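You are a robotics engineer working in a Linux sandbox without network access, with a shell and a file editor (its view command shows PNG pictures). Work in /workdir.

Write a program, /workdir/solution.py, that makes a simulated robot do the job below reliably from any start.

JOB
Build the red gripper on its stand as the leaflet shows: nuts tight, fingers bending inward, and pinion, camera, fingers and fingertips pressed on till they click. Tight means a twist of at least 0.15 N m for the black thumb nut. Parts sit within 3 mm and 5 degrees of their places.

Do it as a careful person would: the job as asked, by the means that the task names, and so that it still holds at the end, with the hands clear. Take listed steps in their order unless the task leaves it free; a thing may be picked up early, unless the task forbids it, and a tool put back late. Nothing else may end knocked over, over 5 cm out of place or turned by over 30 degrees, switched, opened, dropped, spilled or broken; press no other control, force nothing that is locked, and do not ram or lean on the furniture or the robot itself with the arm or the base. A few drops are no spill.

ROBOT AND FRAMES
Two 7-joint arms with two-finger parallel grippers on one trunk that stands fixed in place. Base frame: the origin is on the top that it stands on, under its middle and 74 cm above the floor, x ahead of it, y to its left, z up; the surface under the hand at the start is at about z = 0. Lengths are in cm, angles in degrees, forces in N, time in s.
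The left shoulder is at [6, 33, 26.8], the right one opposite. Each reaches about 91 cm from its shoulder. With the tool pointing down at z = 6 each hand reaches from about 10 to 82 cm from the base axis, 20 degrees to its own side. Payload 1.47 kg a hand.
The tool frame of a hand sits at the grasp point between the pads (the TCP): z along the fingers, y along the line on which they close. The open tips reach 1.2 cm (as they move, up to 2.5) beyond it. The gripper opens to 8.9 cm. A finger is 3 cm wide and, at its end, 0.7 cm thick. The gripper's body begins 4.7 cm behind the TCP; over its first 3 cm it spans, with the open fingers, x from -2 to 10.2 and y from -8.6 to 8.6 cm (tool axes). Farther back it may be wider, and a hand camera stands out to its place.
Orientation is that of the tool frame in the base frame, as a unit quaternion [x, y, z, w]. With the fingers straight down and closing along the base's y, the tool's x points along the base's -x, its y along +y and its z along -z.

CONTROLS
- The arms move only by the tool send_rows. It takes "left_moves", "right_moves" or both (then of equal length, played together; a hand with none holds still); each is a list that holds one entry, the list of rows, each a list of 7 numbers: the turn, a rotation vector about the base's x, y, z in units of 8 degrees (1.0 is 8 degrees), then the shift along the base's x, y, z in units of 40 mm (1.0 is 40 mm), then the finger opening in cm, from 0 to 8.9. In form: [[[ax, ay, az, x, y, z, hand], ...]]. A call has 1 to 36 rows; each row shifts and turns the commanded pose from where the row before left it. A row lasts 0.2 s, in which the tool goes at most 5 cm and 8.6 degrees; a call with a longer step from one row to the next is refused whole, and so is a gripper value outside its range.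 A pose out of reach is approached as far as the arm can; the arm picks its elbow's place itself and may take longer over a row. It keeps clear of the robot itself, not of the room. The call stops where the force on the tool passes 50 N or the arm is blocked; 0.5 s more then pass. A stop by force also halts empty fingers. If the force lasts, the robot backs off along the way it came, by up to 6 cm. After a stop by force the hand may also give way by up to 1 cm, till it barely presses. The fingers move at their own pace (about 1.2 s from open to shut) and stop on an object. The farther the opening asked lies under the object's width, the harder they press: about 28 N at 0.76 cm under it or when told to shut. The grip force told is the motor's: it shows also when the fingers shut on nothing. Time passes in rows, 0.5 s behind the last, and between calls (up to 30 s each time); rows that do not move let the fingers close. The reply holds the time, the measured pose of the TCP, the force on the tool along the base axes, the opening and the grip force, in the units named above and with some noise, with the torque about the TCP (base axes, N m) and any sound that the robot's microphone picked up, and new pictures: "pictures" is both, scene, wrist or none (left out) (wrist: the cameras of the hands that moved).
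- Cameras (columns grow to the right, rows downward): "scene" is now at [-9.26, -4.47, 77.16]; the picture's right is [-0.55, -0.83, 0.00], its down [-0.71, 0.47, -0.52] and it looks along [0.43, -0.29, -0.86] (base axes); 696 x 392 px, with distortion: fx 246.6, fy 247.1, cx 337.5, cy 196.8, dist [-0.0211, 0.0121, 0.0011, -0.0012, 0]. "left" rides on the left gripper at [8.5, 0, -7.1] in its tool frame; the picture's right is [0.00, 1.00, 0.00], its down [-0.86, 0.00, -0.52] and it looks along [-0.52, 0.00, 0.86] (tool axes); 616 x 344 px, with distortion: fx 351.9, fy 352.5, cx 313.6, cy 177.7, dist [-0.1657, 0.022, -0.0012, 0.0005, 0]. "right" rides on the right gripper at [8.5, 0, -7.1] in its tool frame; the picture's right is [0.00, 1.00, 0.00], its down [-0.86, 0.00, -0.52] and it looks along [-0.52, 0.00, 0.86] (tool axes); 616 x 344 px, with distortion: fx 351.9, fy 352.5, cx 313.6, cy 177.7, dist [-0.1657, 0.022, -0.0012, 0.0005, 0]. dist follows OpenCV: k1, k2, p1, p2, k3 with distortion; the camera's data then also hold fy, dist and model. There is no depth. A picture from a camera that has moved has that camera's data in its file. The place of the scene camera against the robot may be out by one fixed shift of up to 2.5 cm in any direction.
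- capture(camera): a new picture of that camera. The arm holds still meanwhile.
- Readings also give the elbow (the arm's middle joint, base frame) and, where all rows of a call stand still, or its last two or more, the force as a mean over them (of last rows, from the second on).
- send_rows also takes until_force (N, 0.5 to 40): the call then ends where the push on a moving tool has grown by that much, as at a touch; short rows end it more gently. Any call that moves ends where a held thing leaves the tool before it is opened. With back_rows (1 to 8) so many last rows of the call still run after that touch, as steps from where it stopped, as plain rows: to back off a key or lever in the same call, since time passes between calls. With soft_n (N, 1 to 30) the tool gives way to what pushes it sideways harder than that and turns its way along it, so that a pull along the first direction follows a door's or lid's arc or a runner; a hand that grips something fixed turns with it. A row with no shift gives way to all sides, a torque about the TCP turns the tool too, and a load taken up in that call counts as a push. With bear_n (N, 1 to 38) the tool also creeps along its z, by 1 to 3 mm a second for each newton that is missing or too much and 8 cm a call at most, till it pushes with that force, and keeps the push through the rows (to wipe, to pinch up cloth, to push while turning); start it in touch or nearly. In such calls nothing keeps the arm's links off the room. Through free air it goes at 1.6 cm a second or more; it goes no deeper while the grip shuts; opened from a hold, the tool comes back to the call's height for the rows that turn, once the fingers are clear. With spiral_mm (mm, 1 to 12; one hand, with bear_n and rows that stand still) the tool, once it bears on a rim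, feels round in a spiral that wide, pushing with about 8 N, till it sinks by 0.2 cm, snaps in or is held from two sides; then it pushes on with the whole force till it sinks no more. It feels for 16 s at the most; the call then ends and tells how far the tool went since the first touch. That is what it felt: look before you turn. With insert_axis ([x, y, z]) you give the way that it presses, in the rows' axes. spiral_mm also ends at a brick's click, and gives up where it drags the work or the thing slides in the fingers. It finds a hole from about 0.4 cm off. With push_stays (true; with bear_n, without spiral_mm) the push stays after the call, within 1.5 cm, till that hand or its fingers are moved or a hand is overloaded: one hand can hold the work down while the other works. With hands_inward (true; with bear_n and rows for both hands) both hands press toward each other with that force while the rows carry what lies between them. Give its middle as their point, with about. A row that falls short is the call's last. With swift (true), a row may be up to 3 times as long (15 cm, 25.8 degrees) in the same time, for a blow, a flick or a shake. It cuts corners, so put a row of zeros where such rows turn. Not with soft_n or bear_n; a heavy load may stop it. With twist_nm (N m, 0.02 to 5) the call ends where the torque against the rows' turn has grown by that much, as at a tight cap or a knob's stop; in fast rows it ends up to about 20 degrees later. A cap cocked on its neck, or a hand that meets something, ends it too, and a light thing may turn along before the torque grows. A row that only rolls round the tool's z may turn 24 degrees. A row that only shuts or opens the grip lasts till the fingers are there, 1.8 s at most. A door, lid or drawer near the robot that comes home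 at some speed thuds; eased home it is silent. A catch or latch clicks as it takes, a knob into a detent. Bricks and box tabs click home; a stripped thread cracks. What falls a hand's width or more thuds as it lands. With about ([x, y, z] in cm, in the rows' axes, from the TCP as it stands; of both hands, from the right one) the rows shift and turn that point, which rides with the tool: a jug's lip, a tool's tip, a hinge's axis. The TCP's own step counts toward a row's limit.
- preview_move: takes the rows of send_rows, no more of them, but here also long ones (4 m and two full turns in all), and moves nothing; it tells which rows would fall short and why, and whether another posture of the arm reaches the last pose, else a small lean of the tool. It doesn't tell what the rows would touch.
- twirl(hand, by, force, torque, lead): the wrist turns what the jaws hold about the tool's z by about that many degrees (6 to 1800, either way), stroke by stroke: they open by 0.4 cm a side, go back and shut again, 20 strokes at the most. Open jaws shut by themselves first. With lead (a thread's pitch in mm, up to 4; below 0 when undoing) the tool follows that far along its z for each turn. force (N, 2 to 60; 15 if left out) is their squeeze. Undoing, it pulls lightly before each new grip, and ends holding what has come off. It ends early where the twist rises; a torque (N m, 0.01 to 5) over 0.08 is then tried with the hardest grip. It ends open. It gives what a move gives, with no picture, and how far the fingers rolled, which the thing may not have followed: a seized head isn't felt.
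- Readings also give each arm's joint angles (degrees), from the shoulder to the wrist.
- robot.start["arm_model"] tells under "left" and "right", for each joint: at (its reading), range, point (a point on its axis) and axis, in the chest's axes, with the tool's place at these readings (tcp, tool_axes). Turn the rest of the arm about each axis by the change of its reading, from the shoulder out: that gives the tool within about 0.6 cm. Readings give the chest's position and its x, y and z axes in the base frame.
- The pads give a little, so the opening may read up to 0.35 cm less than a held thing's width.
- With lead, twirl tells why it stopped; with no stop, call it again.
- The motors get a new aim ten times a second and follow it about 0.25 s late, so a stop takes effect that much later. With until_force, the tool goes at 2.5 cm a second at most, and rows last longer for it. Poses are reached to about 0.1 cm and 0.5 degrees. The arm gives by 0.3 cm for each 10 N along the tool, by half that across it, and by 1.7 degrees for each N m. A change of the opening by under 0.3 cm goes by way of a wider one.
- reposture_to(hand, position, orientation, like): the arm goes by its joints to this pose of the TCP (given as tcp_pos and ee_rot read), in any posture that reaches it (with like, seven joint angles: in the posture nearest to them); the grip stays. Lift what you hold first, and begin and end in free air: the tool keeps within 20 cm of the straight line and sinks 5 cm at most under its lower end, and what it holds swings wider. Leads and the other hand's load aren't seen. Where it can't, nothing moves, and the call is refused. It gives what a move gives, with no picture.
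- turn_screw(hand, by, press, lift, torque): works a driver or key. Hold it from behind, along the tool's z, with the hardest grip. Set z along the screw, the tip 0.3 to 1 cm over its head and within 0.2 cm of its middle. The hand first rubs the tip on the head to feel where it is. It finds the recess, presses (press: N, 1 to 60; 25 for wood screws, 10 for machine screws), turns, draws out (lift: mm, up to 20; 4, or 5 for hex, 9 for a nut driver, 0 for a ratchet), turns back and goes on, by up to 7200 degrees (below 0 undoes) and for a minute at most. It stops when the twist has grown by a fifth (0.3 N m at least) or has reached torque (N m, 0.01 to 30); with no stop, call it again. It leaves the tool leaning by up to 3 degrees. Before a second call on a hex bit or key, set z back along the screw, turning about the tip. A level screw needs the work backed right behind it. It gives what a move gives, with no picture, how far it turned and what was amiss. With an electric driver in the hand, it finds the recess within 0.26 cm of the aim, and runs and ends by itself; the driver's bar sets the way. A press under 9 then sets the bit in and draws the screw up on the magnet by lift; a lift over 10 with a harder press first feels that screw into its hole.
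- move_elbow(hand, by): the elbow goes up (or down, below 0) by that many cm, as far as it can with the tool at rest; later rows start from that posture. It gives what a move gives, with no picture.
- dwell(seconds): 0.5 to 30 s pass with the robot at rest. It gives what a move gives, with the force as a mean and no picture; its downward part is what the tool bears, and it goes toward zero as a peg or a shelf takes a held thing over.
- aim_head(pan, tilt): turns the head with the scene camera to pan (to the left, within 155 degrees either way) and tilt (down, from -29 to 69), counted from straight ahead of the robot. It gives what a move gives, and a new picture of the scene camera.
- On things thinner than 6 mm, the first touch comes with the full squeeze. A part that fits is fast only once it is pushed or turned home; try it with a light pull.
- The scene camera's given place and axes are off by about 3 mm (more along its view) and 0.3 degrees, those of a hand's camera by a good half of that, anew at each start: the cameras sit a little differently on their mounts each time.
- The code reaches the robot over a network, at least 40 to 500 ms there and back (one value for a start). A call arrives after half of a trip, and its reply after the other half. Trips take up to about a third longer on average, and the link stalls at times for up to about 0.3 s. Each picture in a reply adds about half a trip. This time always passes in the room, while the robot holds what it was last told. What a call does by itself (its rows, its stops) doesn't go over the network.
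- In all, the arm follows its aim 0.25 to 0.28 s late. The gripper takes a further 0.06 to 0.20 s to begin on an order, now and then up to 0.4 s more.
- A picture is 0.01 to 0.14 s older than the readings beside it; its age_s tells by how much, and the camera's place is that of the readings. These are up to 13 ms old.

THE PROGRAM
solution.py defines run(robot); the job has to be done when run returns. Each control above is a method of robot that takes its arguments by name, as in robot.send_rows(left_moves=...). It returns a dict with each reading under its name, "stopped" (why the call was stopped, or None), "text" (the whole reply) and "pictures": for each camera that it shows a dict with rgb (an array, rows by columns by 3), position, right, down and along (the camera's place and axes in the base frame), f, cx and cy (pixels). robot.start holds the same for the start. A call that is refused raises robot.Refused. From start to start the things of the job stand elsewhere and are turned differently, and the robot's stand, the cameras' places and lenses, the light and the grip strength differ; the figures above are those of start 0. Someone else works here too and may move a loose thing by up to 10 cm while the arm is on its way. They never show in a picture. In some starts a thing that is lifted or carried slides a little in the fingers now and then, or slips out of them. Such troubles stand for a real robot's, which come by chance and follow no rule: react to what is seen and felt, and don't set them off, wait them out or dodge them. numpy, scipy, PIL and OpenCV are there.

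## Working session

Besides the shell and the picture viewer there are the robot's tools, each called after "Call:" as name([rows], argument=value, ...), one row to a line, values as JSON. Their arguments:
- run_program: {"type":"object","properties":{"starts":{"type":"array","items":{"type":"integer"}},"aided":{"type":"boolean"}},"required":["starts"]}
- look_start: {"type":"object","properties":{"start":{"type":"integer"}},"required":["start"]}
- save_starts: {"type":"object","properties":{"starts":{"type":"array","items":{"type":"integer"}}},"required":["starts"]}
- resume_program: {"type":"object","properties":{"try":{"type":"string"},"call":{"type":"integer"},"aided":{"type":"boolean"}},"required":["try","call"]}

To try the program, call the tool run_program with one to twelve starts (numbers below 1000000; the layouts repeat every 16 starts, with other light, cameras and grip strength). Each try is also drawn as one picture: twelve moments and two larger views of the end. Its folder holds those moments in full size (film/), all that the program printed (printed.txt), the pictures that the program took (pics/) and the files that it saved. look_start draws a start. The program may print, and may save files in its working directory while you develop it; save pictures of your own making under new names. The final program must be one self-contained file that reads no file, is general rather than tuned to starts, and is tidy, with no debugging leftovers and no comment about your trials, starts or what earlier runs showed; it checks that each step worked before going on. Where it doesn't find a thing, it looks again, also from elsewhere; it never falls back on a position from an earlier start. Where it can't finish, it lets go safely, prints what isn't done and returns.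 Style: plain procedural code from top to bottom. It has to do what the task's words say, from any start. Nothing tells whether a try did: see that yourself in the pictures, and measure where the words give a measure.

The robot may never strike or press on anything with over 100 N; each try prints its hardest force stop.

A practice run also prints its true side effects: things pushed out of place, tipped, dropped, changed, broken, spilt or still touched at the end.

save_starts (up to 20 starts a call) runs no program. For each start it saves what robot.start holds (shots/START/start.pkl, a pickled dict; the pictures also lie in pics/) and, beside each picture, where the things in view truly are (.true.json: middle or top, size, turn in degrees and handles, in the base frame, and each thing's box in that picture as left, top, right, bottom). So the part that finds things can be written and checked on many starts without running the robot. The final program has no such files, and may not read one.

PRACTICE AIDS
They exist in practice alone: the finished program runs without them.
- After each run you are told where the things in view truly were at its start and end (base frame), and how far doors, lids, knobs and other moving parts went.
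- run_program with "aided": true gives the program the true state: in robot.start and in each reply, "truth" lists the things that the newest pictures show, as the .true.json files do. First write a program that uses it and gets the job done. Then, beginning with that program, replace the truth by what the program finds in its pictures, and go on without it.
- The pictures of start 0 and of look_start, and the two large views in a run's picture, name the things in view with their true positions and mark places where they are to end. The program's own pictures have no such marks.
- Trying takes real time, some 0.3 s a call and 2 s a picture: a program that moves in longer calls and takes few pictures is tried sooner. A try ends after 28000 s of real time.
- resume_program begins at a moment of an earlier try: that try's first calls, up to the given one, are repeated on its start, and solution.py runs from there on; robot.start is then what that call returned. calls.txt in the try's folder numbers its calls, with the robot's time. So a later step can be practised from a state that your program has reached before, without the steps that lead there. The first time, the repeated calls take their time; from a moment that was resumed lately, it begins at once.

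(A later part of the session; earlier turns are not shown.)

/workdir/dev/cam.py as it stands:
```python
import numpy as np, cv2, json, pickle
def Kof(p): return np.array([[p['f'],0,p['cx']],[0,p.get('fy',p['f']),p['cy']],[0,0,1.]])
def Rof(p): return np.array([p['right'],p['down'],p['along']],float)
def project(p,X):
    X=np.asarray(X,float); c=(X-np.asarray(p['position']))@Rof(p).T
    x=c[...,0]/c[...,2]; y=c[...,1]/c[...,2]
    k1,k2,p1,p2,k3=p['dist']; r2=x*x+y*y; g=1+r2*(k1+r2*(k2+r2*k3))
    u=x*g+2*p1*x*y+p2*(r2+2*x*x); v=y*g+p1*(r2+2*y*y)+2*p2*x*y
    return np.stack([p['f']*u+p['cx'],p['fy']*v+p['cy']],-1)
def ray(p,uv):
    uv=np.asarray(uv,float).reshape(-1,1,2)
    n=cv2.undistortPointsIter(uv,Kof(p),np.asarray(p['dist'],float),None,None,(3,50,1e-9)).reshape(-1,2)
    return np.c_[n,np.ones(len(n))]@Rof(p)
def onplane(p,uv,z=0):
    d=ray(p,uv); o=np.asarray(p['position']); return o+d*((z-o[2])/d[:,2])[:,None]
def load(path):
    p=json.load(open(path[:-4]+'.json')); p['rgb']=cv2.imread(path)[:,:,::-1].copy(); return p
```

View /workdir/v/a.png

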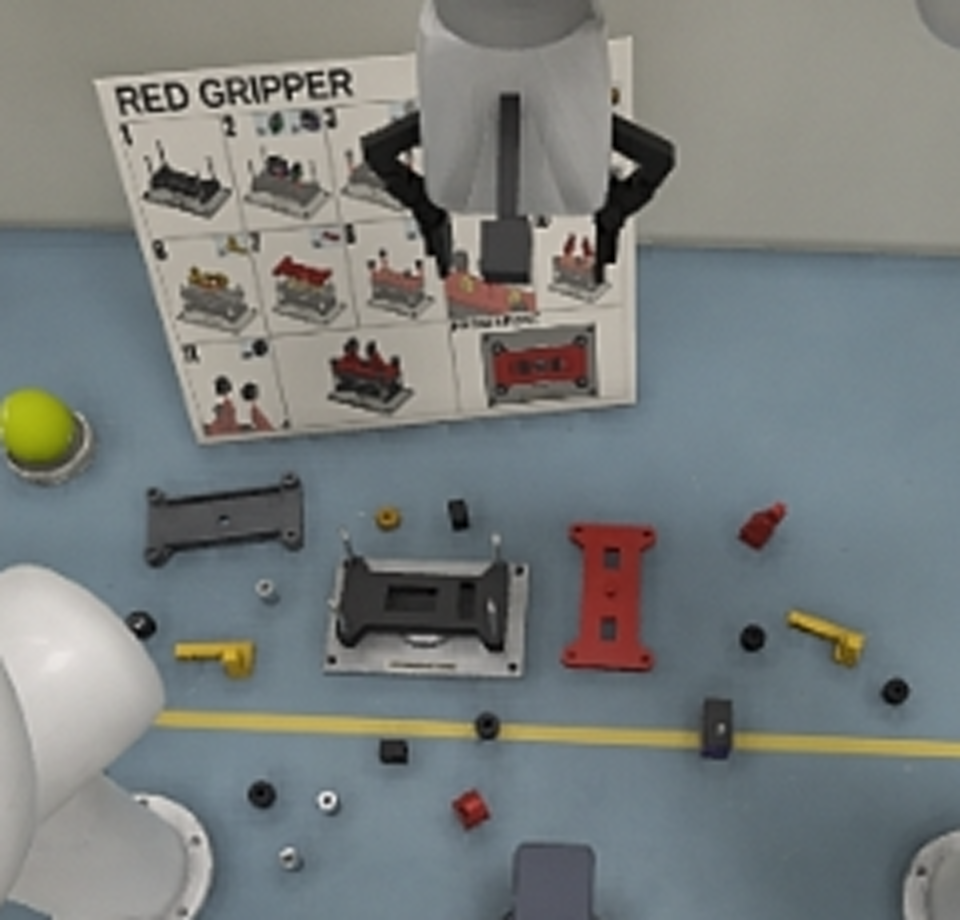

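```bash
cd /workdir; cat > dev/base.py <<'E'
import numpy as np, cv2, json, pickle, time
from scipy.spatial.transform import Rotation as Rot
S={}
def note(r):
    S['r']=r
    return r
def pose(h):
    r=S['r']; return np.array(r[h+'_tcp_pos'],float), Rot.from_quat(r[h+'_ee_rot']).as_matrix()
def down(yaw):
    return Rot.from_euler('z',yaw,degrees=True).as_matrix()@np.diag([-1.,1,-1])
def rows_to(p0,R0,p1,R1,g,step=4.5,ang=8.0):
    rv=Rot.from_matrix(R1@R0.T).as_rotvec(degrees=True); d=np.asarray(p1)-p0
    n=int(max(1,np.ceil(np.linalg.norm(d)/step),np.ceil(np.linalg.norm(rv)/ang)))
    return [list(map(float,np.r_[rv/8/n,d/4/n,g]))]*n
def send(robot,h,rows,**k):
    for i in range(0,len(rows),36):
        r=note(robot.send_rows(**{h+'_moves':[rows[i:i+36]]},**k))
        if r['stopped']: print('STOP',r['stopped']); break
    return r
def go(robot,h,p,R,g=8.9,step=4.5,**k):
    p0,R0=pose(h)
    r=send(robot,h,rows_to(p0,R0,p,R,g,step),**k)
    p1,R1=pose(h)
    print('go',h,np.round(p,2),'err',np.round(p1-p,2),round(float(np.degrees(Rot.from_matrix(R1@R.T).magnitude())),2),r[h+'_joint angles'],'t',r['time'])
    return r
CAMP=np.array([8.5,0,-7.1]); CAMR=np.array([[0,1,0],[-0.8565,0,-0.5161],[-0.5161,0,0.8565]])
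def tool_for_cam(pos,along,dn):
    along=np.asarray(along,float); along/=np.linalg.norm(along)
    dn=np.asarray(dn,float); dn=dn-along*(dn@along); dn/=np.linalg.norm(dn)
    C=np.array([np.cross(dn,along),dn,along])
    R=Rot.from_matrix(C.T@CAMR).as_matrix()
    return np.asarray(pos)-R@CAMP,R
E
cat > dev/e1.py <<'E'
def run(robot):
    note(robot.start)
    print(robot.start.keys())
    A=np.array([46.5,37.4,0]);B=np.array([53.8,-4.6,0])
    u=(B-A)/np.linalg.norm(B-A); back=np.cross([0,0,1],u)
    lean=np.radians(22)
    up=back*np.sin(lean)+np.array([0,0,1])*np.cos(lean); nrm=-back*np.cos(lean)+np.array([0,0,1])*np.sin(lean)
    p,R=pose('left'); go(robot,'left',[25,55,40],R)
    p,R=tool_for_cam(A+u*21+up*17+nrm*36,-nrm-0.1*up,up)
    go(robot,'right',p,R)
    r=note(robot.capture(camera='right')); print(r['text']); print(r.keys())
    r=note(robot.capture(camera='scene'))
    for t in r.get('truth',[]): print(t)
    for b in (24,17):
        for a in ((8,21,34) if b==24 else (34,21,8)):
            p,R=tool_for_cam(A+u*a+up*(b+2)+nrm*22,-nrm-0.1*up,up)
            go(robot,'right',p,R)
            r=note(robot.capture(camera='right'))
E
cat dev/base.py dev/e1.py > solution.py
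```

```text
(no output)
```

Call:
run_program(starts=[1], aided=true)

```text
start 1: the program crashed; ended at 4 s after 4 calls; force stops 0; side effects: none; picture: runs/003_start1/film.png
truly, at the start (base frame, cm): servo motor middle [19.5, -12.6, 2.5], turned 179.0 degrees; spacer sleeve middle [7.4, 20.4, 1.1], turned 151.0 degrees; spacer sleeve middle [12.1, 18.1, 1.1], turned -71.0 degrees; spacer sleeve middle [30.7, 26.1, 1.1], turned -50.0 degrees; guide deck middle [38.4, 31.5, 0.8], turned -80.0 degrees; slotted cover middle [32.1, -3.8, 0.7], turned 179.0 degrees; toothed slider middle [24.4, 29.9, 1.6], turned 94.0 degrees; toothed slider middle [28.6, -22.1, 1.6], turned 70.0 degrees; black thumb nut middle [12.5, 23.5, 1.0], turned -150.0 degrees; black thumb nut middle [28.0, -16.0, 1.0], turned 85.0 degrees; black thumb nut middle [19.1, 6.0, 1.0], turned -164.0 degrees; black thumb nut middle [23.5, -27.6, 1.0], turned -173.0 degrees; brass pinion middle [39.1, 16.6, 0.5], turned 148.0 degrees; gripper finger middle [11.9, 6.8, 2.9], turned -147.0 degrees; rubber fingertip middle [16.7, 13.5, 1.0], turned -179.0 degrees; gripper finger middle [38.7, -17.1, 2.9], turned -127.0 degrees
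truly, at the end (base frame, cm): servo motor middle [19.5, -12.6, 2.5], turned 179.0 degrees; spacer sleeve middle [7.4, 20.4, 1.1], turned 151.0 degrees; spacer sleeve middle [12.1, 18.1, 1.1], turned -71.0 degrees; spacer sleeve middle [30.7, 26.1, 1.1], turned -50.0 degrees; guide deck middle [38.4, 31.5, 0.8], turned -80.0 degrees; slotted cover middle [32.1, -3.8, 0.7], turned 179.0 degrees; toothed slider middle [24.4, 29.9, 1.6], turned 94.0 degrees; toothed slider middle [28.6, -22.1, 1.6], turned 70.0 degrees; black thumb nut middle [12.5, 23.5, 1.0], turned -150.0 degrees; black thumb nut middle [28.0, -16.0, 1.0], turned 85.0 degrees; black thumb nut middle [19.1, 6.0, 1.0], turned -164.0 degrees; black thumb nut middle [23.5, -27.6, 1.0], turned -173.0 degrees; brass pinion middle [39.1, 16.6, 0.5], turned 148.0 degrees; gripper finger middle [11.9, 6.8, 2.9], turned -147.0 degrees; rubber fingertip middle [16.7, 13.5, 1.0], turned -179.0 degrees; gripper finger middle [38.7, -17.1, 2.9], turned -127.0 degrees
 'foot_top_z': [0.0, 2.2]}
{'name': 'spacer sleeve', 'centre': [12.1, 18.1, 1.1], 'size': [1.4, 1.4, 2.2], 'yaw': -71.0, 'tilt': 0, 'foot_top_z': [0.0, 2.2]}
{'name': 'spacer sleeve', 'centre': [30.7, 26.1, 1.1], 'size': [1.4, 1.4, 2.2], 'yaw': -50.0, 'tilt': 0, 'foot_top_z': [0.0, 2.2]}
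{'name': 'guide deck', 'centre': [38.4, 31.5, 0.8], 'size': [14.0, 7.8, 1.6], 'yaw': -80.0, 'tilt': 0, 'foot_top_z': [0.0, 1.6]}
{'name': 'slotted cover', 'centre': [32.1, -3.8, 0.7], 'size': [14.0, 7.8, 1.4], 'yaw': 179.0, 'tilt': 0, 'foot_top_z': [0.0, 1.4]}
{'name': 'toothed slider', 'centre': [24.4, 29.9, 1.6], 'size': [6.5, 2.9, 3.1], 'yaw': 94.0, 'tilt': 0, 'foot_top_z': [0.0, 3.1]}
{'name': 'toothed slider', 'centre': [28.6, -22.1, 1.6], 'size': [6.5, 2.9, 3.1], 'yaw': 70.0, 'tilt': 0, 'foot_top_z': [0.0, 3.1]}
{'name': 'black thumb nut', 'centre': [12.5, 23.5, 1.0], 'size': [2.0, 2.0, 2.0], 'yaw': -150.0, 'tilt': 0, 'foot_top_z': [0.0, 2.0]}
{'name': 'black thumb nut', 'centre': [28.0, -16.0, 1.0], 'size': [2.0, 2.0, 2.0], 'yaw': 85.0, 'tilt': 0, 'foot_top_z': [0.0, 2.0]}
{'name': 'black thumb nut', 'centre': [19.1, 6.0, 1.0], 'size': [2.0, 2.0, 2.0], 'yaw': -164.0, 'tilt': 0, 'foot_top_z': [0.0, 2.0]}
{'name': 'black thumb nut', 'centre': [23.5, -27.6, 1.0], 'size': [2.0, 2.0, 2.0], 'yaw': -173.0, 'tilt': 0, 'foot_top_z': [0.0, 2.0]}
{'name': 'brass pinion', 'centre': [39.1, 16.6, 0.5], 'size': [2.0, 2.0, 0.9], 'yaw': 148.0, 'tilt': 0, 'foot_top_z': [0.0, 0.9]}
{'name': 'gripper finger', 'centre': [11.9, 6.8, 2.9], 'size': [2.8, 2.2, 5.8], 'yaw': -147.0, 'tilt': 0, 'foot_top_z': [0.0, 5.8]}
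{'name': 'rubber fingertip', 'centre': [16.7, 13.5, 1.0], 'size': [1.5, 2.1, 2.0], 'yaw': -179.0, 'tilt': 0, 'foot_top_z': [0.0, 2.0]}
{'name': 'gripper finger', 'centre': [38.7, -17.1, 2.9], 'size': [2.8, 2.2, 5.8], 'yaw': -127.0, 'tilt': 0, 'foot_top_z': [0.0, 5.8]}
Traceback (most recent call last):
  File "solution.py", line 49, in run
    go(robot,'right',p,R)
    ~~^^^^^^^^^^^^^^^^^^^
  File "solution.py", line 21, in go
    p0,R0=pose(h)
          ~~~~^^^
  File "solution.py", line 8, in pose
    r=S['r']; return np.array(r[h+'_tcp_pos'],float), Rot.from_quat(r[h+'_ee_rot']).as_matrix()
                              ~^^^^^^^^^^^^^^
KeyError: 'right_tcp_pos'
```

```bash
cd /workdir; ls -R runs/003_start1; head -c 2500 runs/003_start1/printed.txt; cat runs/003_start1/calls.txt; python3 - <<'E'
s=open('dev/base.py').read()
s=s.replace("    S['r']=r\n","    S.setdefault('r',{}).update(r)\n")
open('dev/base.py','w').write(s)
s=open('dev/e1.py').read()
s=s.replace("    for t in r.get('truth',[]): print(t)\n","")
open('dev/e1.py','w').write(s)
E
cat dev/base.py dev/e1.py > solution.py
```

```text
runs/003_start1:
calls.txt
film
film.png
pics
printed.txt
solution.py

runs/003_start1/film:
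00_0s.png
01_0s.png
02_0s.png
03_4s.png
04_4s.png
05_4s.png
06_4s.png
07_4s.png
08_4s.png
09_4s.png
10_4s.png
11_4s.png

runs/003_start1/pics:
000_left.json
000_left.png
000_right.json
000_right.png
000_scene.json
000_scene.png
003_right.json
003_right.png
004_scene.json
004_scene.png
dict_keys(['stopped', 'text', 'time', 'left_tcp_pos', 'left_ee_rot', 'left_wrist_force', 'left_torque', 'left_gripper_width', 'left_grasp_force', 'left_joint angles', 'left_elbow', 'right_tcp_pos', 'right_ee_rot', 'right_wrist_force', 'right_torque', 'right_gripper_width', 'right_grasp_force', 'right_joint angles', 'right_elbow', 'chest position', 'chest axes', 'head pan, tilt', 'truth', 'pictures', 'arm_model'])
go left [25 55 40] err [ 0.15 -0.28 -0.02] 0.11 [-55.7, -34.3, 4.5, 119.2, 2.5, 95.0, 128.2] t 2.2
go right [34.27 13.96 27.58] err [ 0.01 -0.02  0.09] 0.1 [52.3, 1.8, 15.4, 114.3, -34.6, 51.6, -103.2] t 3.8
taken
dict_keys(['stopped', 'text', 'taken', 'truth', 'pictures'])
{'name': 'servo motor', 'centre': [19.5, -12.6, 2.5], 'size': [4.0, 2.2, 5.0], 'yaw': 179.0, 'tilt': 0, 'foot_top_z': [0.0, 5.0]}
{'name': 'spacer sleeve', 'centre': [7.4, 20.4, 1.1], 'size': [1.4, 1.4, 2.2], 'yaw': 151.0, 'tilt': 0, 'foot_top_z': [0.0, 2.2]}
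{'name': 'spacer sleeve', 'centre': [12.1, 18.1, 1.1], 'size': [1.4, 1.4, 2.2], 'yaw': -71.0, 'tilt': 0, 'foot_top_z': [0.0, 2.2]}
{'name': 'spacer sleeve', 'centre': [30.7, 26.1, 1.1], 'size': [1.4, 1.4, 2.2], 'yaw': -50.0, 'tilt': 0, 'foot_top_z': [0.0, 2.2]}
{'name': 'guide deck', 'centre': [38.4, 31.5, 0.8], 'size': [14.0, 7.8, 1.6], 'yaw': -80.0, 'tilt': 0, 'foot_top_z': [0.0, 1.6]}
{'name': 'slotted cover', 'centre': [32.1, -3.8, 0.7], 'size': [14.0, 7.8, 1.4], 'yaw': 179.0, 'tilt': 0, 'foot_top_z': [0.0, 1.4]}
{'name': 'toothed slider', 'centre': [24.4, 29.9, 1.6], 'size': [6.5, 2.9, 3.1], 'yaw': 94.0, 'tilt': 0, 'foot_top_z': [0.0, 3.1]}
{'name': 'toothed slider', 'centre': [28.6, -22.1, 1.6], 'size': [6.5, 2.9, 3.1], 'yaw': 70.0, 'tilt': 0, 'foot_top_z': [0.0, 3.1]}
{'name': 'black thumb nut', 'centre': [12.5, 23.5, 1.0], 'size': [2.0, 2.0, 2.0], 'yaw': -150.0, 'tilt': 0, 'foot_top_z': [0.0, 2.0]}
{'name': 'black thumb nut', 'centre': [28.0, -16.0, 1.0], 'size': [2.0, 2.0, 2.0], 'yaw': 85.0, 'tilt': 0, 'foot_top_z': [0.0, 2.0]}
{'name': 'black thumb nut', 'centre': [19.1, 6.0, 1.0], 'size': [2.0, 2.0, 2.0], 'yaw': -164.0, 'tilt': 0, 'foot_top_z': [0.0, 2.0]}
{'name': 'black thumb nut', 'centre': [23.5, -27.6, 1.0], 'size': [2.0, 2.0, 2.0], 'yaw': -173.0, 'tilt': 0, 'foot_top_z': [0.0, 2.0]}
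{'name': 'brass pinion', 'centre': [39.1, 16.6, 0.5], 'size': [2.0, 2.0, 0.9], 'yaw': 148.0, 'tilt': 0, 'foot_top_z': [0.0, 0.9]}
{'name': 'gripper finger', 'centre': [11.9, 6.8, 2.9], 'size': [2.8, 2.2, 5.8], 'yaw': -147.0, 't1 2.2 s send_rows
2 3.8 s send_rows
3 3.9 s capture
4 4.1 s capture
```

Call:
run_program(starts=[1], aided=true)

```text
start 1: the program ran to its end; ended at 16 s after 16 calls; force stops 0; side effects: none; picture: runs/004_start1/film.png
truly, at the start (base frame, cm): servo motor middle [19.5, -12.6, 2.5], turned 179.0 degrees; spacer sleeve middle [7.4, 20.4, 1.1], turned 151.0 degrees; spacer sleeve middle [12.1, 18.1, 1.1], turned -71.0 degrees; spacer sleeve middle [30.7, 26.1, 1.1], turned -50.0 degrees; guide deck middle [38.4, 31.5, 0.8], turned -80.0 degrees; slotted cover middle [32.1, -3.8, 0.7], turned 179.0 degrees; toothed slider middle [24.4, 29.9, 1.6], turned 94.0 degrees; toothed slider middle [28.6, -22.1, 1.6], turned 70.0 degrees; black thumb nut middle [12.5, 23.5, 1.0], turned -150.0 degrees; black thumb nut middle [28.0, -16.0, 1.0], turned 85.0 degrees; black thumb nut middle [19.1, 6.0, 1.0], turned -164.0 degrees; black thumb nut middle [23.5, -27.6, 1.0], turned -173.0 degrees; brass pinion middle [39.1, 16.6, 0.5], turned 148.0 degrees; gripper finger middle [11.9, 6.8, 2.9], turned -147.0 degrees; rubber fingertip middle [16.7, 13.5, 1.0], turned -179.0 degrees; gripper finger middle [38.7, -17.1, 2.9], turned -127.0 degrees
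truly, at the end (base frame, cm): servo motor middle [19.5, -12.6, 2.5], turned 179.0 degrees; spacer sleeve middle [7.4, 20.4, 1.1], turned 151.0 degrees; spacer sleeve middle [12.1, 18.1, 1.1], turned -71.0 degrees; spacer sleeve middle [30.7, 26.1, 1.1], turned -50.0 degrees; guide deck middle [38.4, 31.5, 0.8], turned -80.0 degrees; slotted cover middle [32.1, -3.8, 0.7], turned 179.0 degrees; toothed slider middle [24.4, 29.9, 1.6], turned 94.0 degrees; toothed slider middle [28.6, -22.1, 1.6], turned 70.0 degrees; black thumb nut middle [12.5, 23.5, 1.0], turned -150.0 degrees; black thumb nut middle [28.0, -16.0, 1.0], turned 85.0 degrees; black thumb nut middle [19.1, 6.0, 1.0], turned -164.0 degrees; black thumb nut middle [23.5, -27.6, 1.0], turned -173.0 degrees; brass pinion middle [39.1, 16.6, 0.5], turned 148.0 degrees; gripper finger middle [11.9, 6.8, 2.9], turned -147.0 degrees; rubber fingertip middle [16.7, 13.5, 1.0], turned -179.0 degrees; gripper finger middle [38.7, -17.1, 2.9], turned -127.0 degrees
dict_keys(['stopped', 'text', 'time', 'left_tcp_pos', 'left_ee_rot', 'left_wrist_force', 'left_torque', 'left_gripper_width', 'left_grasp_force', 'left_joint angles', 'left_elbow', 'right_tcp_pos', 'right_ee_rot', 'right_wrist_force', 'right_torque', 'right_gripper_width', 'right_grasp_force', 'right_joint angles', 'right_elbow', 'chest position', 'chest axes', 'head pan, tilt', 'truth', 'pictures', 'arm_model'])
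go left [25 55 40] err [ 0.15 -0.28 -0.02] 0.11 [-55.7, -34.3, 4.5, 119.2, 2.5, 95.0, 128.2] t 2.2
go right [34.27 13.96 27.58] err [ 0.01 -0.02  0.09] 0.1 [52.3, 1.8, 15.4, 114.3, -34.6, 51.6, -103.2] t 3.8
taken
dict_keys(['stopped', 'text', 'taken', 'truth', 'pictures'])
go right [48.16 29.57 30.68] err [0.23 0.19 0.09] 0.14 [58.7, 52.5, 12.8, 35.5, -36.5, 75.6, -120.9] t 6.7
go right [50.38 16.76 30.68] err [-0.12 -0.1  -0.08] 0.14 [41.8, 20.9, 15.4, 86.8, -33.8, 54.5, -119.2] t 8.9
go right [52.61  3.95 30.68] err [ 0.    0.37 -0.1 ] 0.42 [30.4, 4.8, 13.4, 108.7, -27.1, 42.9, -130.5] t 10.4
go right [50.03  3.5  24.19] err [-0.14 -0.28  0.12] 0.34 [30.3, 3.2, 13.2, 120.5, -31.7, 33.7, -123.5] t 12.4
go right [47.8  16.31 24.19] err [-0.14 -0.01 -0.03] 0.28 [43.4, 19.8, 14.0, 98.0, -38.3, 46.4, -111.3] t 13.8
go right [45.57 29.12 24.19] err [ 0.17 -0.06  0.02] 0.25 [55.5, 42.6, 14.6, 62.8, -40.5, 61.9, -109.7] t 15.3
```

```bash
cd /workdir; ls runs/004_start1/pics; python3 -c "
import cv2,glob,numpy as np
f=sorted(glob.glob('runs/004_start1/pics/*right.png'))[1:]
ims=[cv2.imread(x)[::-1,::-1] for x in f]
cv2.imwrite('v/a.png',cv2.resize(ims[0],None,fx=2.4,fy=2.4,interpolation=cv2.INTER_CUBIC))
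cv2.imwrite('v/b.png',np.vstack([np.hstack([ims[1],ims[6]]),np.hstack([ims[2],ims[5]]),np.hstack([ims[3],ims[4]])]))
"
```

```text
000_left.json
000_left.png
000_right.json
000_right.png
000_scene.json
000_scene.png
003_right.json
003_right.png
004_scene.json
004_scene.png
006_right.json
006_right.png
008_right.json
008_right.png
011_right.json
011_right.png
013_right.json
013_right.png
015_right.json
015_right.png
017_right.json
017_right.png
```

View /workdir/v/a.png

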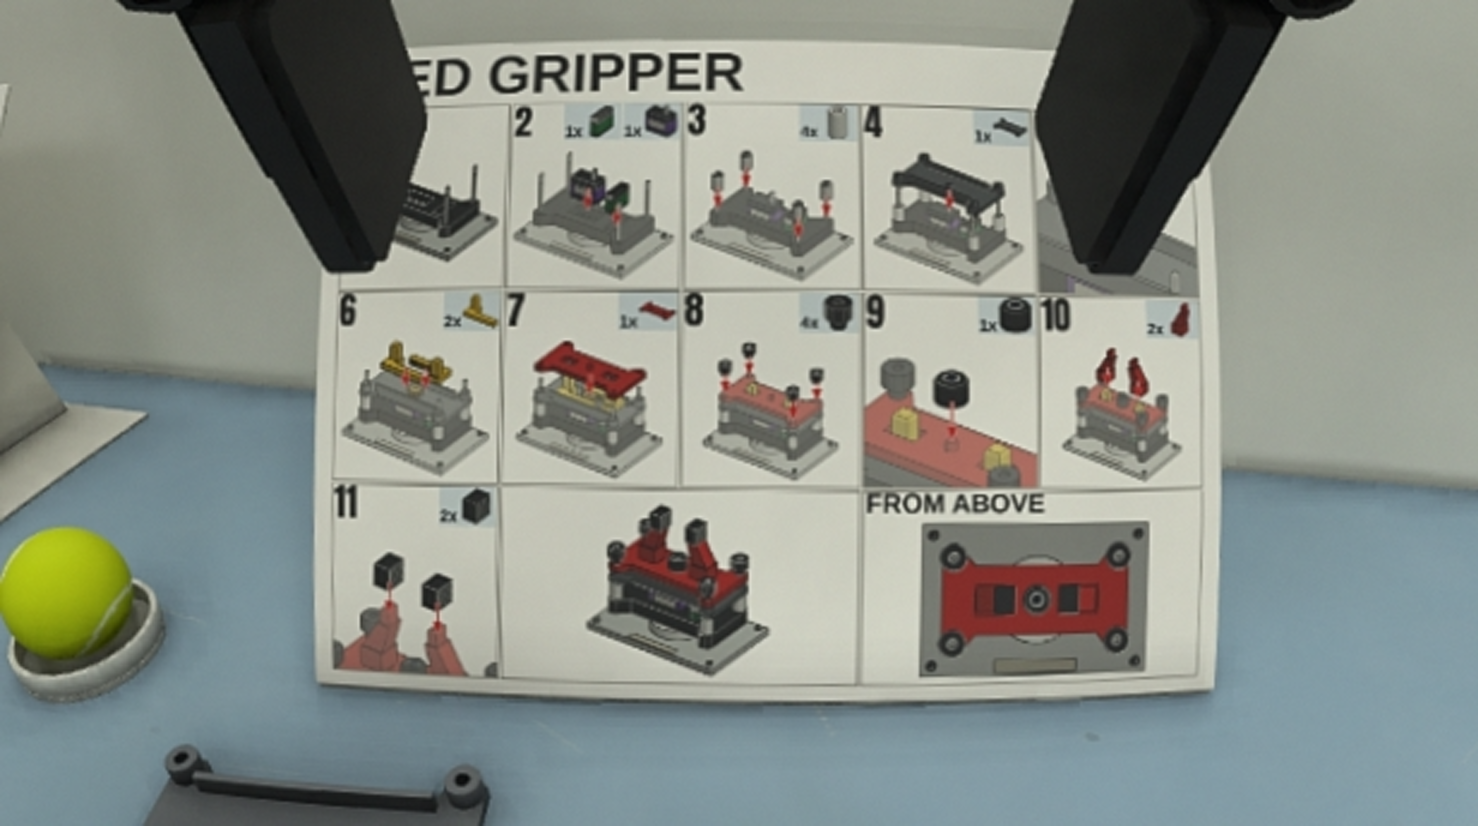

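View /workdir/v/b.png

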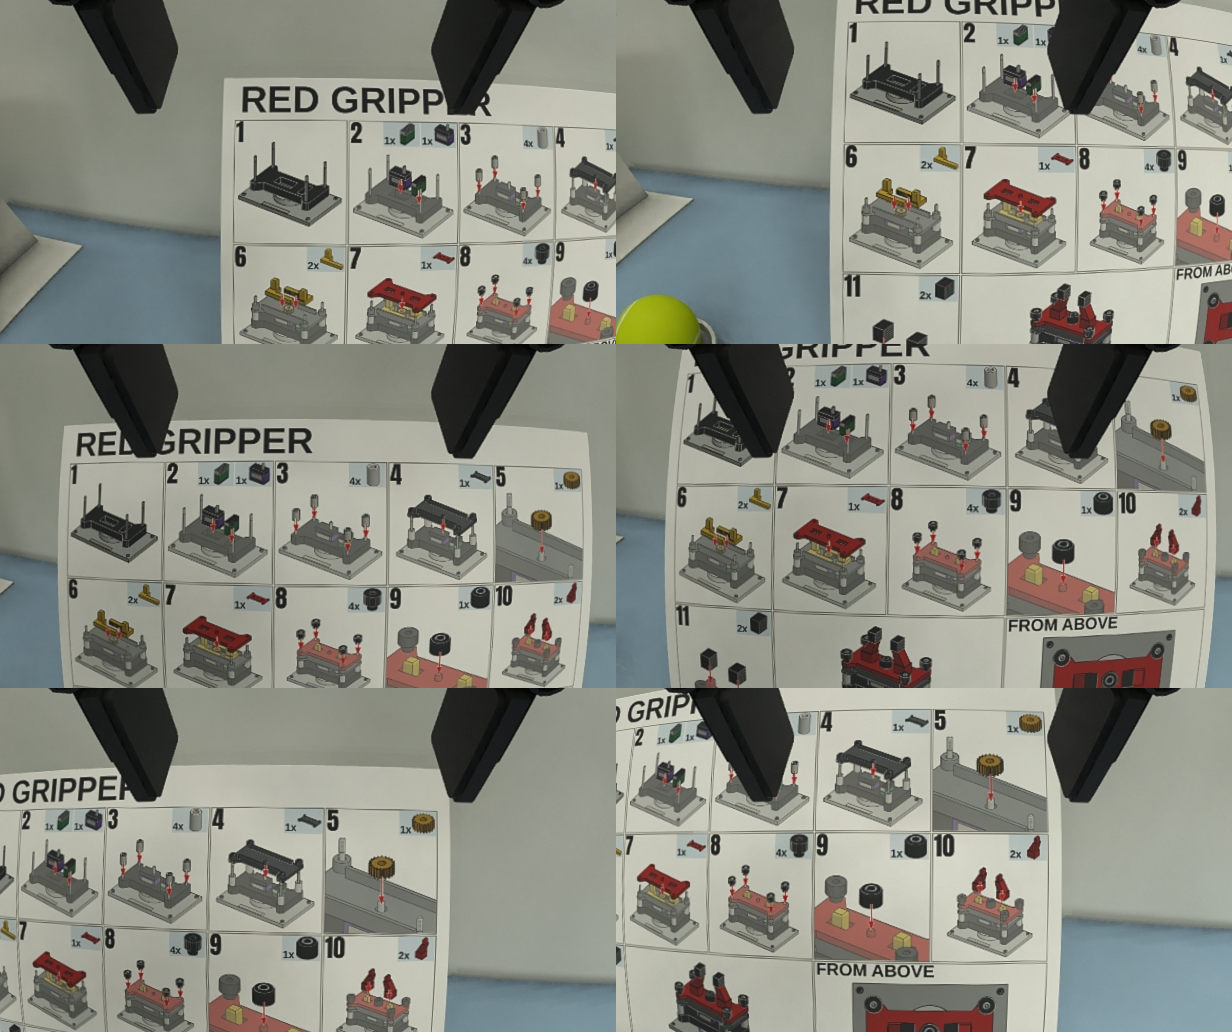

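```bash
cd /workdir; cat >> dev/cam.py <<'E'
def tri(obs):
    A=np.zeros((3,3));b=np.zeros(3)
    for p,uv in obs:
        d=ray(p,uv)[0]; d/=np.linalg.norm(d); M=np.eye(3)-np.outer(d,d); A+=M; b+=M@np.asarray(p['position'])
    return np.linalg.solve(A,b)
E
python3 - <<'E'
import sys; sys.path.insert(0,'dev')
from cam import *
import glob
P=[load(f) for f in sorted(glob.glob('runs/004_start1/pics/*right.png'))[1:]]
sift=cv2.SIFT_create()
F=[sift.detectAndCompute(cv2.cvtColor(p['rgb'],cv2.COLOR_RGB2GRAY),None) for p in P]
X=[]
for a,b in [(1,2),(2,3),(4,5),(5,6),(0,4),(0,6)]:
    for m,n in cv2.BFMatcher().knnMatch(F[a][1],F[b][1],k=2):
        if m.distance<0.6*n.distance:
            u=F[a][0][m.queryIdx].pt; v=F[b][0][m.trainIdx].pt
            x=tri([(P[a],u),(P[b],v)])
            if np.linalg.norm(project(P[a],x)-u)<1.5 and 45<x[0]<70 and x[2]>1: X.append(x)
X=np.array(X); print(len(X))
k=np.ones(len(X),bool)
for t in (3,1.5,.8,.4,.3):
    c=X[k].mean(0); n=np.linalg.svd(X[k]-c)[2][2]; k=abs((X-c)@n)<t
print(c,n,k.sum(),((X[k]-c)@n).std())
def hit(p,uv):
    d=ray(p,uv)[0];o=np.array(p['position']); return o+d*((c-o)@n)/(d@n)
for uv in [(318,685),(1213,690),(335,290),(1200,295),(510,103)]:
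    print(hit(P[0],(615-uv[0]/2.4,343-uv[1]/2.4)))
E
```

```text
1257
[58.10235299 17.79730366 15.54319791] [ 0.85457767  0.13642396 -0.50108433] 1227 0.08183551308795847
[46.30510851 35.36829838  0.207342  ]
[ 5.28222554e+01 -6.05856569e+00  4.32806775e-02]
[55.51995744 36.07973637 16.11656298]
[61.86993106 -3.82583682 16.08157775]
[61.10822615 28.75771357 23.6536383 ]
```

```bash
cd /workdir; cat > dev/e2.py <<'E'
def run(robot):
    note(robot.start)
    A=np.array([46.3,35.4,0.1]);B=np.array([52.8,-6.06,0.1])
    u=(B-A)/np.linalg.norm(B-A); nrm=-np.array([0.8546,0.1364,-0.5011]); up=np.cross(nrm,u)
    if up[2]<0: up=-up
    p,R=pose('left'); go(robot,'left',[15,60,40],R)
    p,R=tool_for_cam(A+u*21+up*20+nrm*30,-nrm,up); go(robot,'right',p,R)
    for b,As in ((22.5,(5,13,21,29,37)),(14,(37,29,21,13,5)),(6,(5,17,33))):
        for a in As:
            d=14.5
            if b>10: al=-nrm; T=A+u*a+up*(b+1)
            else: al=-nrm-0.3*up; al/=np.linalg.norm(al); T=A+u*a+up*(b+1); d=16
            p,R=tool_for_cam(T-al*d,al,up)
            go(robot,'right',p,R)
            r=note(robot.capture(camera='right'))
    go(robot,'right',[35,5,30],down(0))
    note(robot.capture(camera='scene'))
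    C=np.array([29.6,12.6,3.0])
    for yaw in (0,45,90,-45,-90):
        for tilt in (0,31,50):
            Rz=Rot.from_euler('z',yaw,degrees=True).as_matrix()
            t=np.radians(tilt)
            al=Rz@np.array([np.sin(t),0,-np.cos(t)]); dn=Rz@np.array([np.cos(t),0,np.sin(t)])
            p,R=tool_for_cam(C+dn*2.5-al*23,al,dn)
            go(robot,'right',p,R)
            r=note(robot.capture(camera='right'))
    for t in r['truth']: print(t)
E
cat dev/base.py dev/e2.py > solution.py
```

```text
(no output)
```

Call:
run_program(starts=[1], aided=true)

```text
start 1: the program ran to its end; ended at 57 s after 60 calls; force stops 0; side effects: none; picture: runs/005_start1/film.png
truly, at the start (base frame, cm): servo motor middle [19.5, -12.6, 2.5], turned 179.0 degrees; spacer sleeve middle [7.4, 20.4, 1.1], turned 151.0 degrees; spacer sleeve middle [12.1, 18.1, 1.1], turned -71.0 degrees; spacer sleeve middle [30.7, 26.1, 1.1], turned -50.0 degrees; guide deck middle [38.4, 31.5, 0.8], turned -80.0 degrees; slotted cover middle [32.1, -3.8, 0.7], turned 179.0 degrees; toothed slider middle [24.4, 29.9, 1.6], turned 94.0 degrees; toothed slider middle [28.6, -22.1, 1.6], turned 70.0 degrees; black thumb nut middle [12.5, 23.5, 1.0], turned -150.0 degrees; black thumb nut middle [28.0, -16.0, 1.0], turned 85.0 degrees; black thumb nut middle [19.1, 6.0, 1.0], turned -164.0 degrees; black thumb nut middle [23.5, -27.6, 1.0], turned -173.0 degrees; brass pinion middle [39.1, 16.6, 0.5], turned 148.0 degrees; gripper finger middle [11.9, 6.8, 2.9], turned -147.0 degrees; rubber fingertip middle [16.7, 13.5, 1.0], turned -179.0 degrees; gripper finger middle [38.7, -17.1, 2.9], turned -127.0 degrees
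truly, at the end (base frame, cm): servo motor middle [19.5, -12.6, 2.5], turned 179.0 degrees; spacer sleeve middle [7.4, 20.4, 1.1], turned 151.0 degrees; spacer sleeve middle [12.1, 18.1, 1.1], turned -71.0 degrees; spacer sleeve middle [30.7, 26.1, 1.1], turned -50.0 degrees; guide deck middle [38.4, 31.5, 0.8], turned -80.0 degrees; slotted cover middle [32.1, -3.8, 0.7], turned 179.0 degrees; toothed slider middle [24.4, 29.9, 1.6], turned 94.0 degrees; toothed slider middle [28.6, -22.1, 1.6], turned 70.0 degrees; black thumb nut middle [12.5, 23.5, 1.0], turned -150.0 degrees; black thumb nut middle [28.0, -16.0, 1.0], turned 85.0 degrees; black thumb nut middle [19.1, 6.0, 1.0], turned -164.0 degrees; black thumb nut middle [23.5, -27.6, 1.0], turned -173.0 degrees; brass pinion middle [39.1, 16.6, 0.5], turned 148.0 degrees; gripper finger middle [11.9, 6.8, 2.9], turned -147.0 degrees; rubber fingertip middle [16.7, 13.5, 1.0], turned -179.0 degrees; gripper finger middle [38.7, -17.1, 2.9], turned -127.0 degrees
0.11 [20.2, 66.4, 90.5, 92.8, -73.8, 106.7, -23.1] t 50.3
go right [29.6   6.48 15.53] err [ 0.03  0.08 -0.  ] 0.3 [-38.2, 90.8, 101.0, 141.6, -89.5, 67.5, 14.7] t 52.9
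go right [29.6  13.81 16.89] err [ 0.1  -0.05  0.1 ] 0.53 [-1.3, 71.8, 99.1, 104.6, -70.3, 93.4, 15.8] t 55.2
go right [29.6  18.27 15.74] err [-0.05  0.04 -0.24] 0.33 [28.1, 68.5, 84.1, 69.6, -65.1, 111.2, 7.6] t 56.7
{'name': 'servo motor', 'centre': [19.5, -12.6, 2.5], 'size': [4.0, 2.2, 5.0], 'yaw': 179.0, 'tilt': 0, 'foot_top_z': [0.0, 5.0]}
{'name': 'spacer sleeve', 'centre': [7.4, 20.4, 1.1], 'size': [1.4, 1.4, 2.2], 'yaw': 151.0, 'tilt': 0, 'foot_top_z': [0.0, 2.2]}
{'name': 'spacer sleeve', 'centre': [12.1, 18.1, 1.1], 'size': [1.4, 1.4, 2.2], 'yaw': -71.0, 'tilt': 0, 'foot_top_z': [0.0, 2.2]}
{'name': 'spacer sleeve', 'centre': [30.7, 26.1, 1.1], 'size': [1.4, 1.4, 2.2], 'yaw': -50.0, 'tilt': 0, 'foot_top_z': [0.0, 2.2]}
{'name': 'guide deck', 'centre': [38.4, 31.5, 0.8], 'size': [14.0, 7.8, 1.6], 'yaw': -80.0, 'tilt': 0, 'foot_top_z': [0.0, 1.6]}
{'name': 'slotted cover', 'centre': [32.1, -3.8, 0.7], 'size': [14.0, 7.8, 1.4], 'yaw': 179.0, 'tilt': 0, 'foot_top_z': [0.0, 1.4]}
{'name': 'toothed slider', 'centre': [24.4, 29.9, 1.6], 'size': [6.5, 2.9, 3.1], 'yaw': 94.0, 'tilt': 0, 'foot_top_z': [0.0, 3.1]}
{'name': 'toothed slider', 'centre': [28.6, -22.1, 1.6], 'size': [6.5, 2.9, 3.1], 'yaw': 70.0, 'tilt': 0, 'foot_top_z': [0.0, 3.1]}
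{'name': 'black thumb nut', 'centre': [12.5, 23.5, 1.0], 'size': [2.0, 2.0, 2.0], 'yaw': -150.0, 'tilt': 0, 'foot_top_z': [0.0, 2.0]}
{'name': 'black thumb nut', 'centre': [28.0, -16.0, 1.0], 'size': [2.0, 2.0, 2.0], 'yaw': 85.0, 'tilt': 0, 'foot_top_z': [0.0, 2.0]}
{'name': 'black thumb nut', 'centre': [19.1, 6.0, 1.0], 'size': [2.0, 2.0, 2.0], 'yaw': -164.0, 'tilt': 0, 'foot_top_z': [0.0, 2.0]}
{'name': 'black thumb nut', 'centre': [23.5, -27.6, 1.0], 'size': [2.0, 2.0, 2.0], 'yaw': -173.0, 'tilt': 0, 'foot_top_z': [0.0, 2.0]}
{'name': 'brass pinion', 'centre': [39.1, 16.6, 0.5], 'size': [2.0, 2.0, 0.9], 'yaw': 148.0, 'tilt': 0, 'foot_top_z': [0.0, 0.9]}
{'name': 'gripper finger', 'centre': [11.9, 6.8, 2.9], 'size': [2.8, 2.2, 5.8], 'yaw': -147.0, 'tilt': 0, 'foot_top_z': [0.0, 5.8]}
{'name': 'rubber fingertip', 'centre': [16.7, 13.5, 1.0], 'size': [1.5, 2.1, 2.0], 'yaw': -179.0, 'tilt': 0, 'foot_top_z': [0.0, 2.0]}
{'name': 'gripper finger', 'centre': [38.7, -17.1, 2.9], 'size': [2.8, 2.2, 5.8], 'yaw': -127.0, 'tilt': 0, 'foot_top_z': [0.0, 5.8]}
```

```bash
cd /workdir; grep -v "^{" runs/005_start1/printed.txt | cut -c1-150; python3 -c "
import cv2,glob,numpy as np
f=sorted(glob.glob('runs/005_start1/pics/*right.png'))[1:]
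ims=[cv2.imread(x)[::-1,::-1] for x in f]
c=[cv2.resize(i[90:344,170:440],None,fx=1.9,fy=1.9,interpolation=cv2.INTER_CUBIC) for i in ims]
cv2.imwrite('v/a.png',np.vstack([np.hstack([c[0],c[1],c[3]]),np.hstack([c[4],c[9],c[8]])]))
cv2.imwrite('v/b.png',np.vstack([np.hstack([c[7],c[6],c[5]]),np.hstack([c[10],c[11],c[12]])]))
"
```

```text
go left [15 60 40] err [-0.08 -0.19 -0.17] 0.16 [-57.8, -36.1, -8.6, 120.3, -5.0, 95.5, 114.7] t 2.1
go right [44.55 13.82 30.33] err [ 0.01 -0.04  0.22] 0.17 [49.2, 10.2, 8.4, 99.6, -28.4, 53.6, -117.9] t 3.8
go right [57.05 32.01 25.59] err [-2.87 -4.16  0.92] 0.31 [56.6, 64.4, 6.7, 20.1, -28.3, 76.8, -128.8] t 5.8
go right [58.29 24.11 25.59] err [-0.15 -0.17  0.17] 0.26 [49.2, 52.1, 8.4, 43.7, -29.1, 65.2, -128.1] t 7.1
go right [59.53 16.21 25.59] err [ 0.12  0.24 -0.21] 0.28 [40.8, 36.2, 9.4, 71.2, -29.3, 52.9, -127.8] t 8.5
go right [60.77  8.3  25.59] err [-0.14 -0.15  0.15] 0.15 [32.3, 24.6, 10.1, 89.1, -27.4, 44.6, -132.2] t 9.8
go right [62.01  0.4  25.59] err [-0.03  0.01 -0.08] 0.06 [24.3, 17.4, 10.3, 100.2, -23.9, 38.4, -139.9] t 11.1
go right [57.8  -0.26 18.23] err [0.16 0.35 0.16] 0.2 [26.6, 16.2, 8.2, 113.5, -31.9, 27.4, -129.4] t 12.3
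go right [56.56  7.64 18.23] err [-0.22 -0.09 -0.1 ] 0.4 [35.5, 22.4, 6.9, 104.1, -32.8, 33.1, -123.2] t 13.7
go right [55.32 15.55 18.23] err [-0.16  0.07 -0.21] 0.24 [42.3, 31.7, 7.9, 89.9, -34.7, 40.4, -117.7] t 15.0
go right [54.08 23.45 18.23] err [ 0.17 -0.43  0.19] 0.21 [48.4, 43.1, 8.7, 70.4, -34.3, 50.2, -116.7] t 16.2
go right [52.84 31.36 18.23] err [-0.05 -0.57 -0.14] 0.21 [58.2, 71.5, 8.3, 20.6, -31.5, 71.1, -123.5] t 17.6
go right [49.4  30.81 12.67] err [ 3.17 -0.01  5.15] 15.83 [58.1, 71.4, 8.8, 21.0, -31.4, 71.3, -123.5] t 18.6
go right [51.26 18.96 12.67] err [-0.3  -0.19  0.15] 0.15 [39.9, 42.8, 16.6, 76.1, -23.8, 55.4, -125.3] t 21.0
go right [53.74  3.15 12.67] err [ 0.16  0.27 -0.13] 0.19 [22.4, 25.7, 18.3, 104.6, -20.6, 42.0, -136.5] t 22.8
go right [35  5 30] err [-0.14 -0.22 -0.28] 0.47 [25.0, -1.1, 27.6, 106.7, 0.2, 74.0, -127.6] t 24.8
go right [35.72 12.6  15.53] err [0.45 0.04 0.26] 0.52 [27.2, 38.8, 27.9, 80.1, 7.5, 84.6, -129.5] t 27.1
go right [28.39 12.6  16.89] err [-0.26 -0.05 -0.21] 0.32 [36.7, 12.0, 29.0, 114.4, -7.2, 55.3, -110.5] t 29.5
go right [23.93 12.6  15.74] err [0.2  0.1  0.15] 0.31 [45.6, 6.8, 29.9, 124.0, -29.0, 48.7, -85.9] t 30.9
go right [33.92 16.92 15.53] err [-0.09 -0.14  0.11] 0.11 [47.9, 61.6, 28.3, 37.6, -13.6, 113.7, -158.3] t 33.5
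go right [28.74 11.74 16.89] err [ 0.01 -0.03 -0.37] 0.37 [28.0, 12.4, 37.2, 115.2, -9.6, 55.4, -155.1] t 35.4
go right [25.59  8.59 15.74] err [ 0.02 -0.    0.27] 0.17 [27.6, -8.2, 39.1, 142.6, -4.5, 26.3, -154.1] t 36.7
go right [29.6  18.72 15.53] err [-0.05 -0.41 -0.06] 2.91 [42.2, 75.7, 89.3, 48.8, -76.8, 128.1, -175.3] t 39.4
go right [29.6  11.39 16.89] err [-0.03 -0.03  0.22] 0.51 [-2.8, 83.6, 107.7, 108.9, -78.2, 104.2, -161.5] t 41.1
go right [29.6   6.93 15.74] err [-0.14 -0.02  0.05] 0.22 [-24.7, 97.3, 109.0, 133.2, -88.0, 91.0, -162.6] t 42.6
go right [33.92  8.28 15.53] err [-0.1   0.12 -0.11] 0.14 [-24.7, 97.3, 104.3, 115.6, -69.1, 83.5, -43.4] t 47.0
go right [28.74 13.46 16.89] err [-0.07 -0.05  0.14] 0.31 [-1.1, 74.4, 101.1, 105.8, -71.6, 95.9, -27.7] t 48.7
go right [25.59 16.61 15.74] err [ 0.07  0.08 -0.08] 0.11 [20.2, 66.4, 90.5, 92.8, -73.8, 106.7, -23.1] t 50.3
go right [29.6   6.48 15.53] err [ 0.03  0.08 -0.  ] 0.3 [-38.2, 90.8, 101.0, 141.6, -89.5, 67.5, 14.7] t 52.9
go right [29.6  13.81 16.89] err [ 0.1  -0.05  0.1 ] 0.53 [-1.3, 71.8, 99.1, 104.6, -70.3, 93.4, 15.8] t 55.2
go right [29.6  18.27 15.74] err [-0.05  0.04 -0.24] 0.33 [28.1, 68.5, 84.1, 69.6, -65.1, 111.2, 7.6] t 56.7
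```

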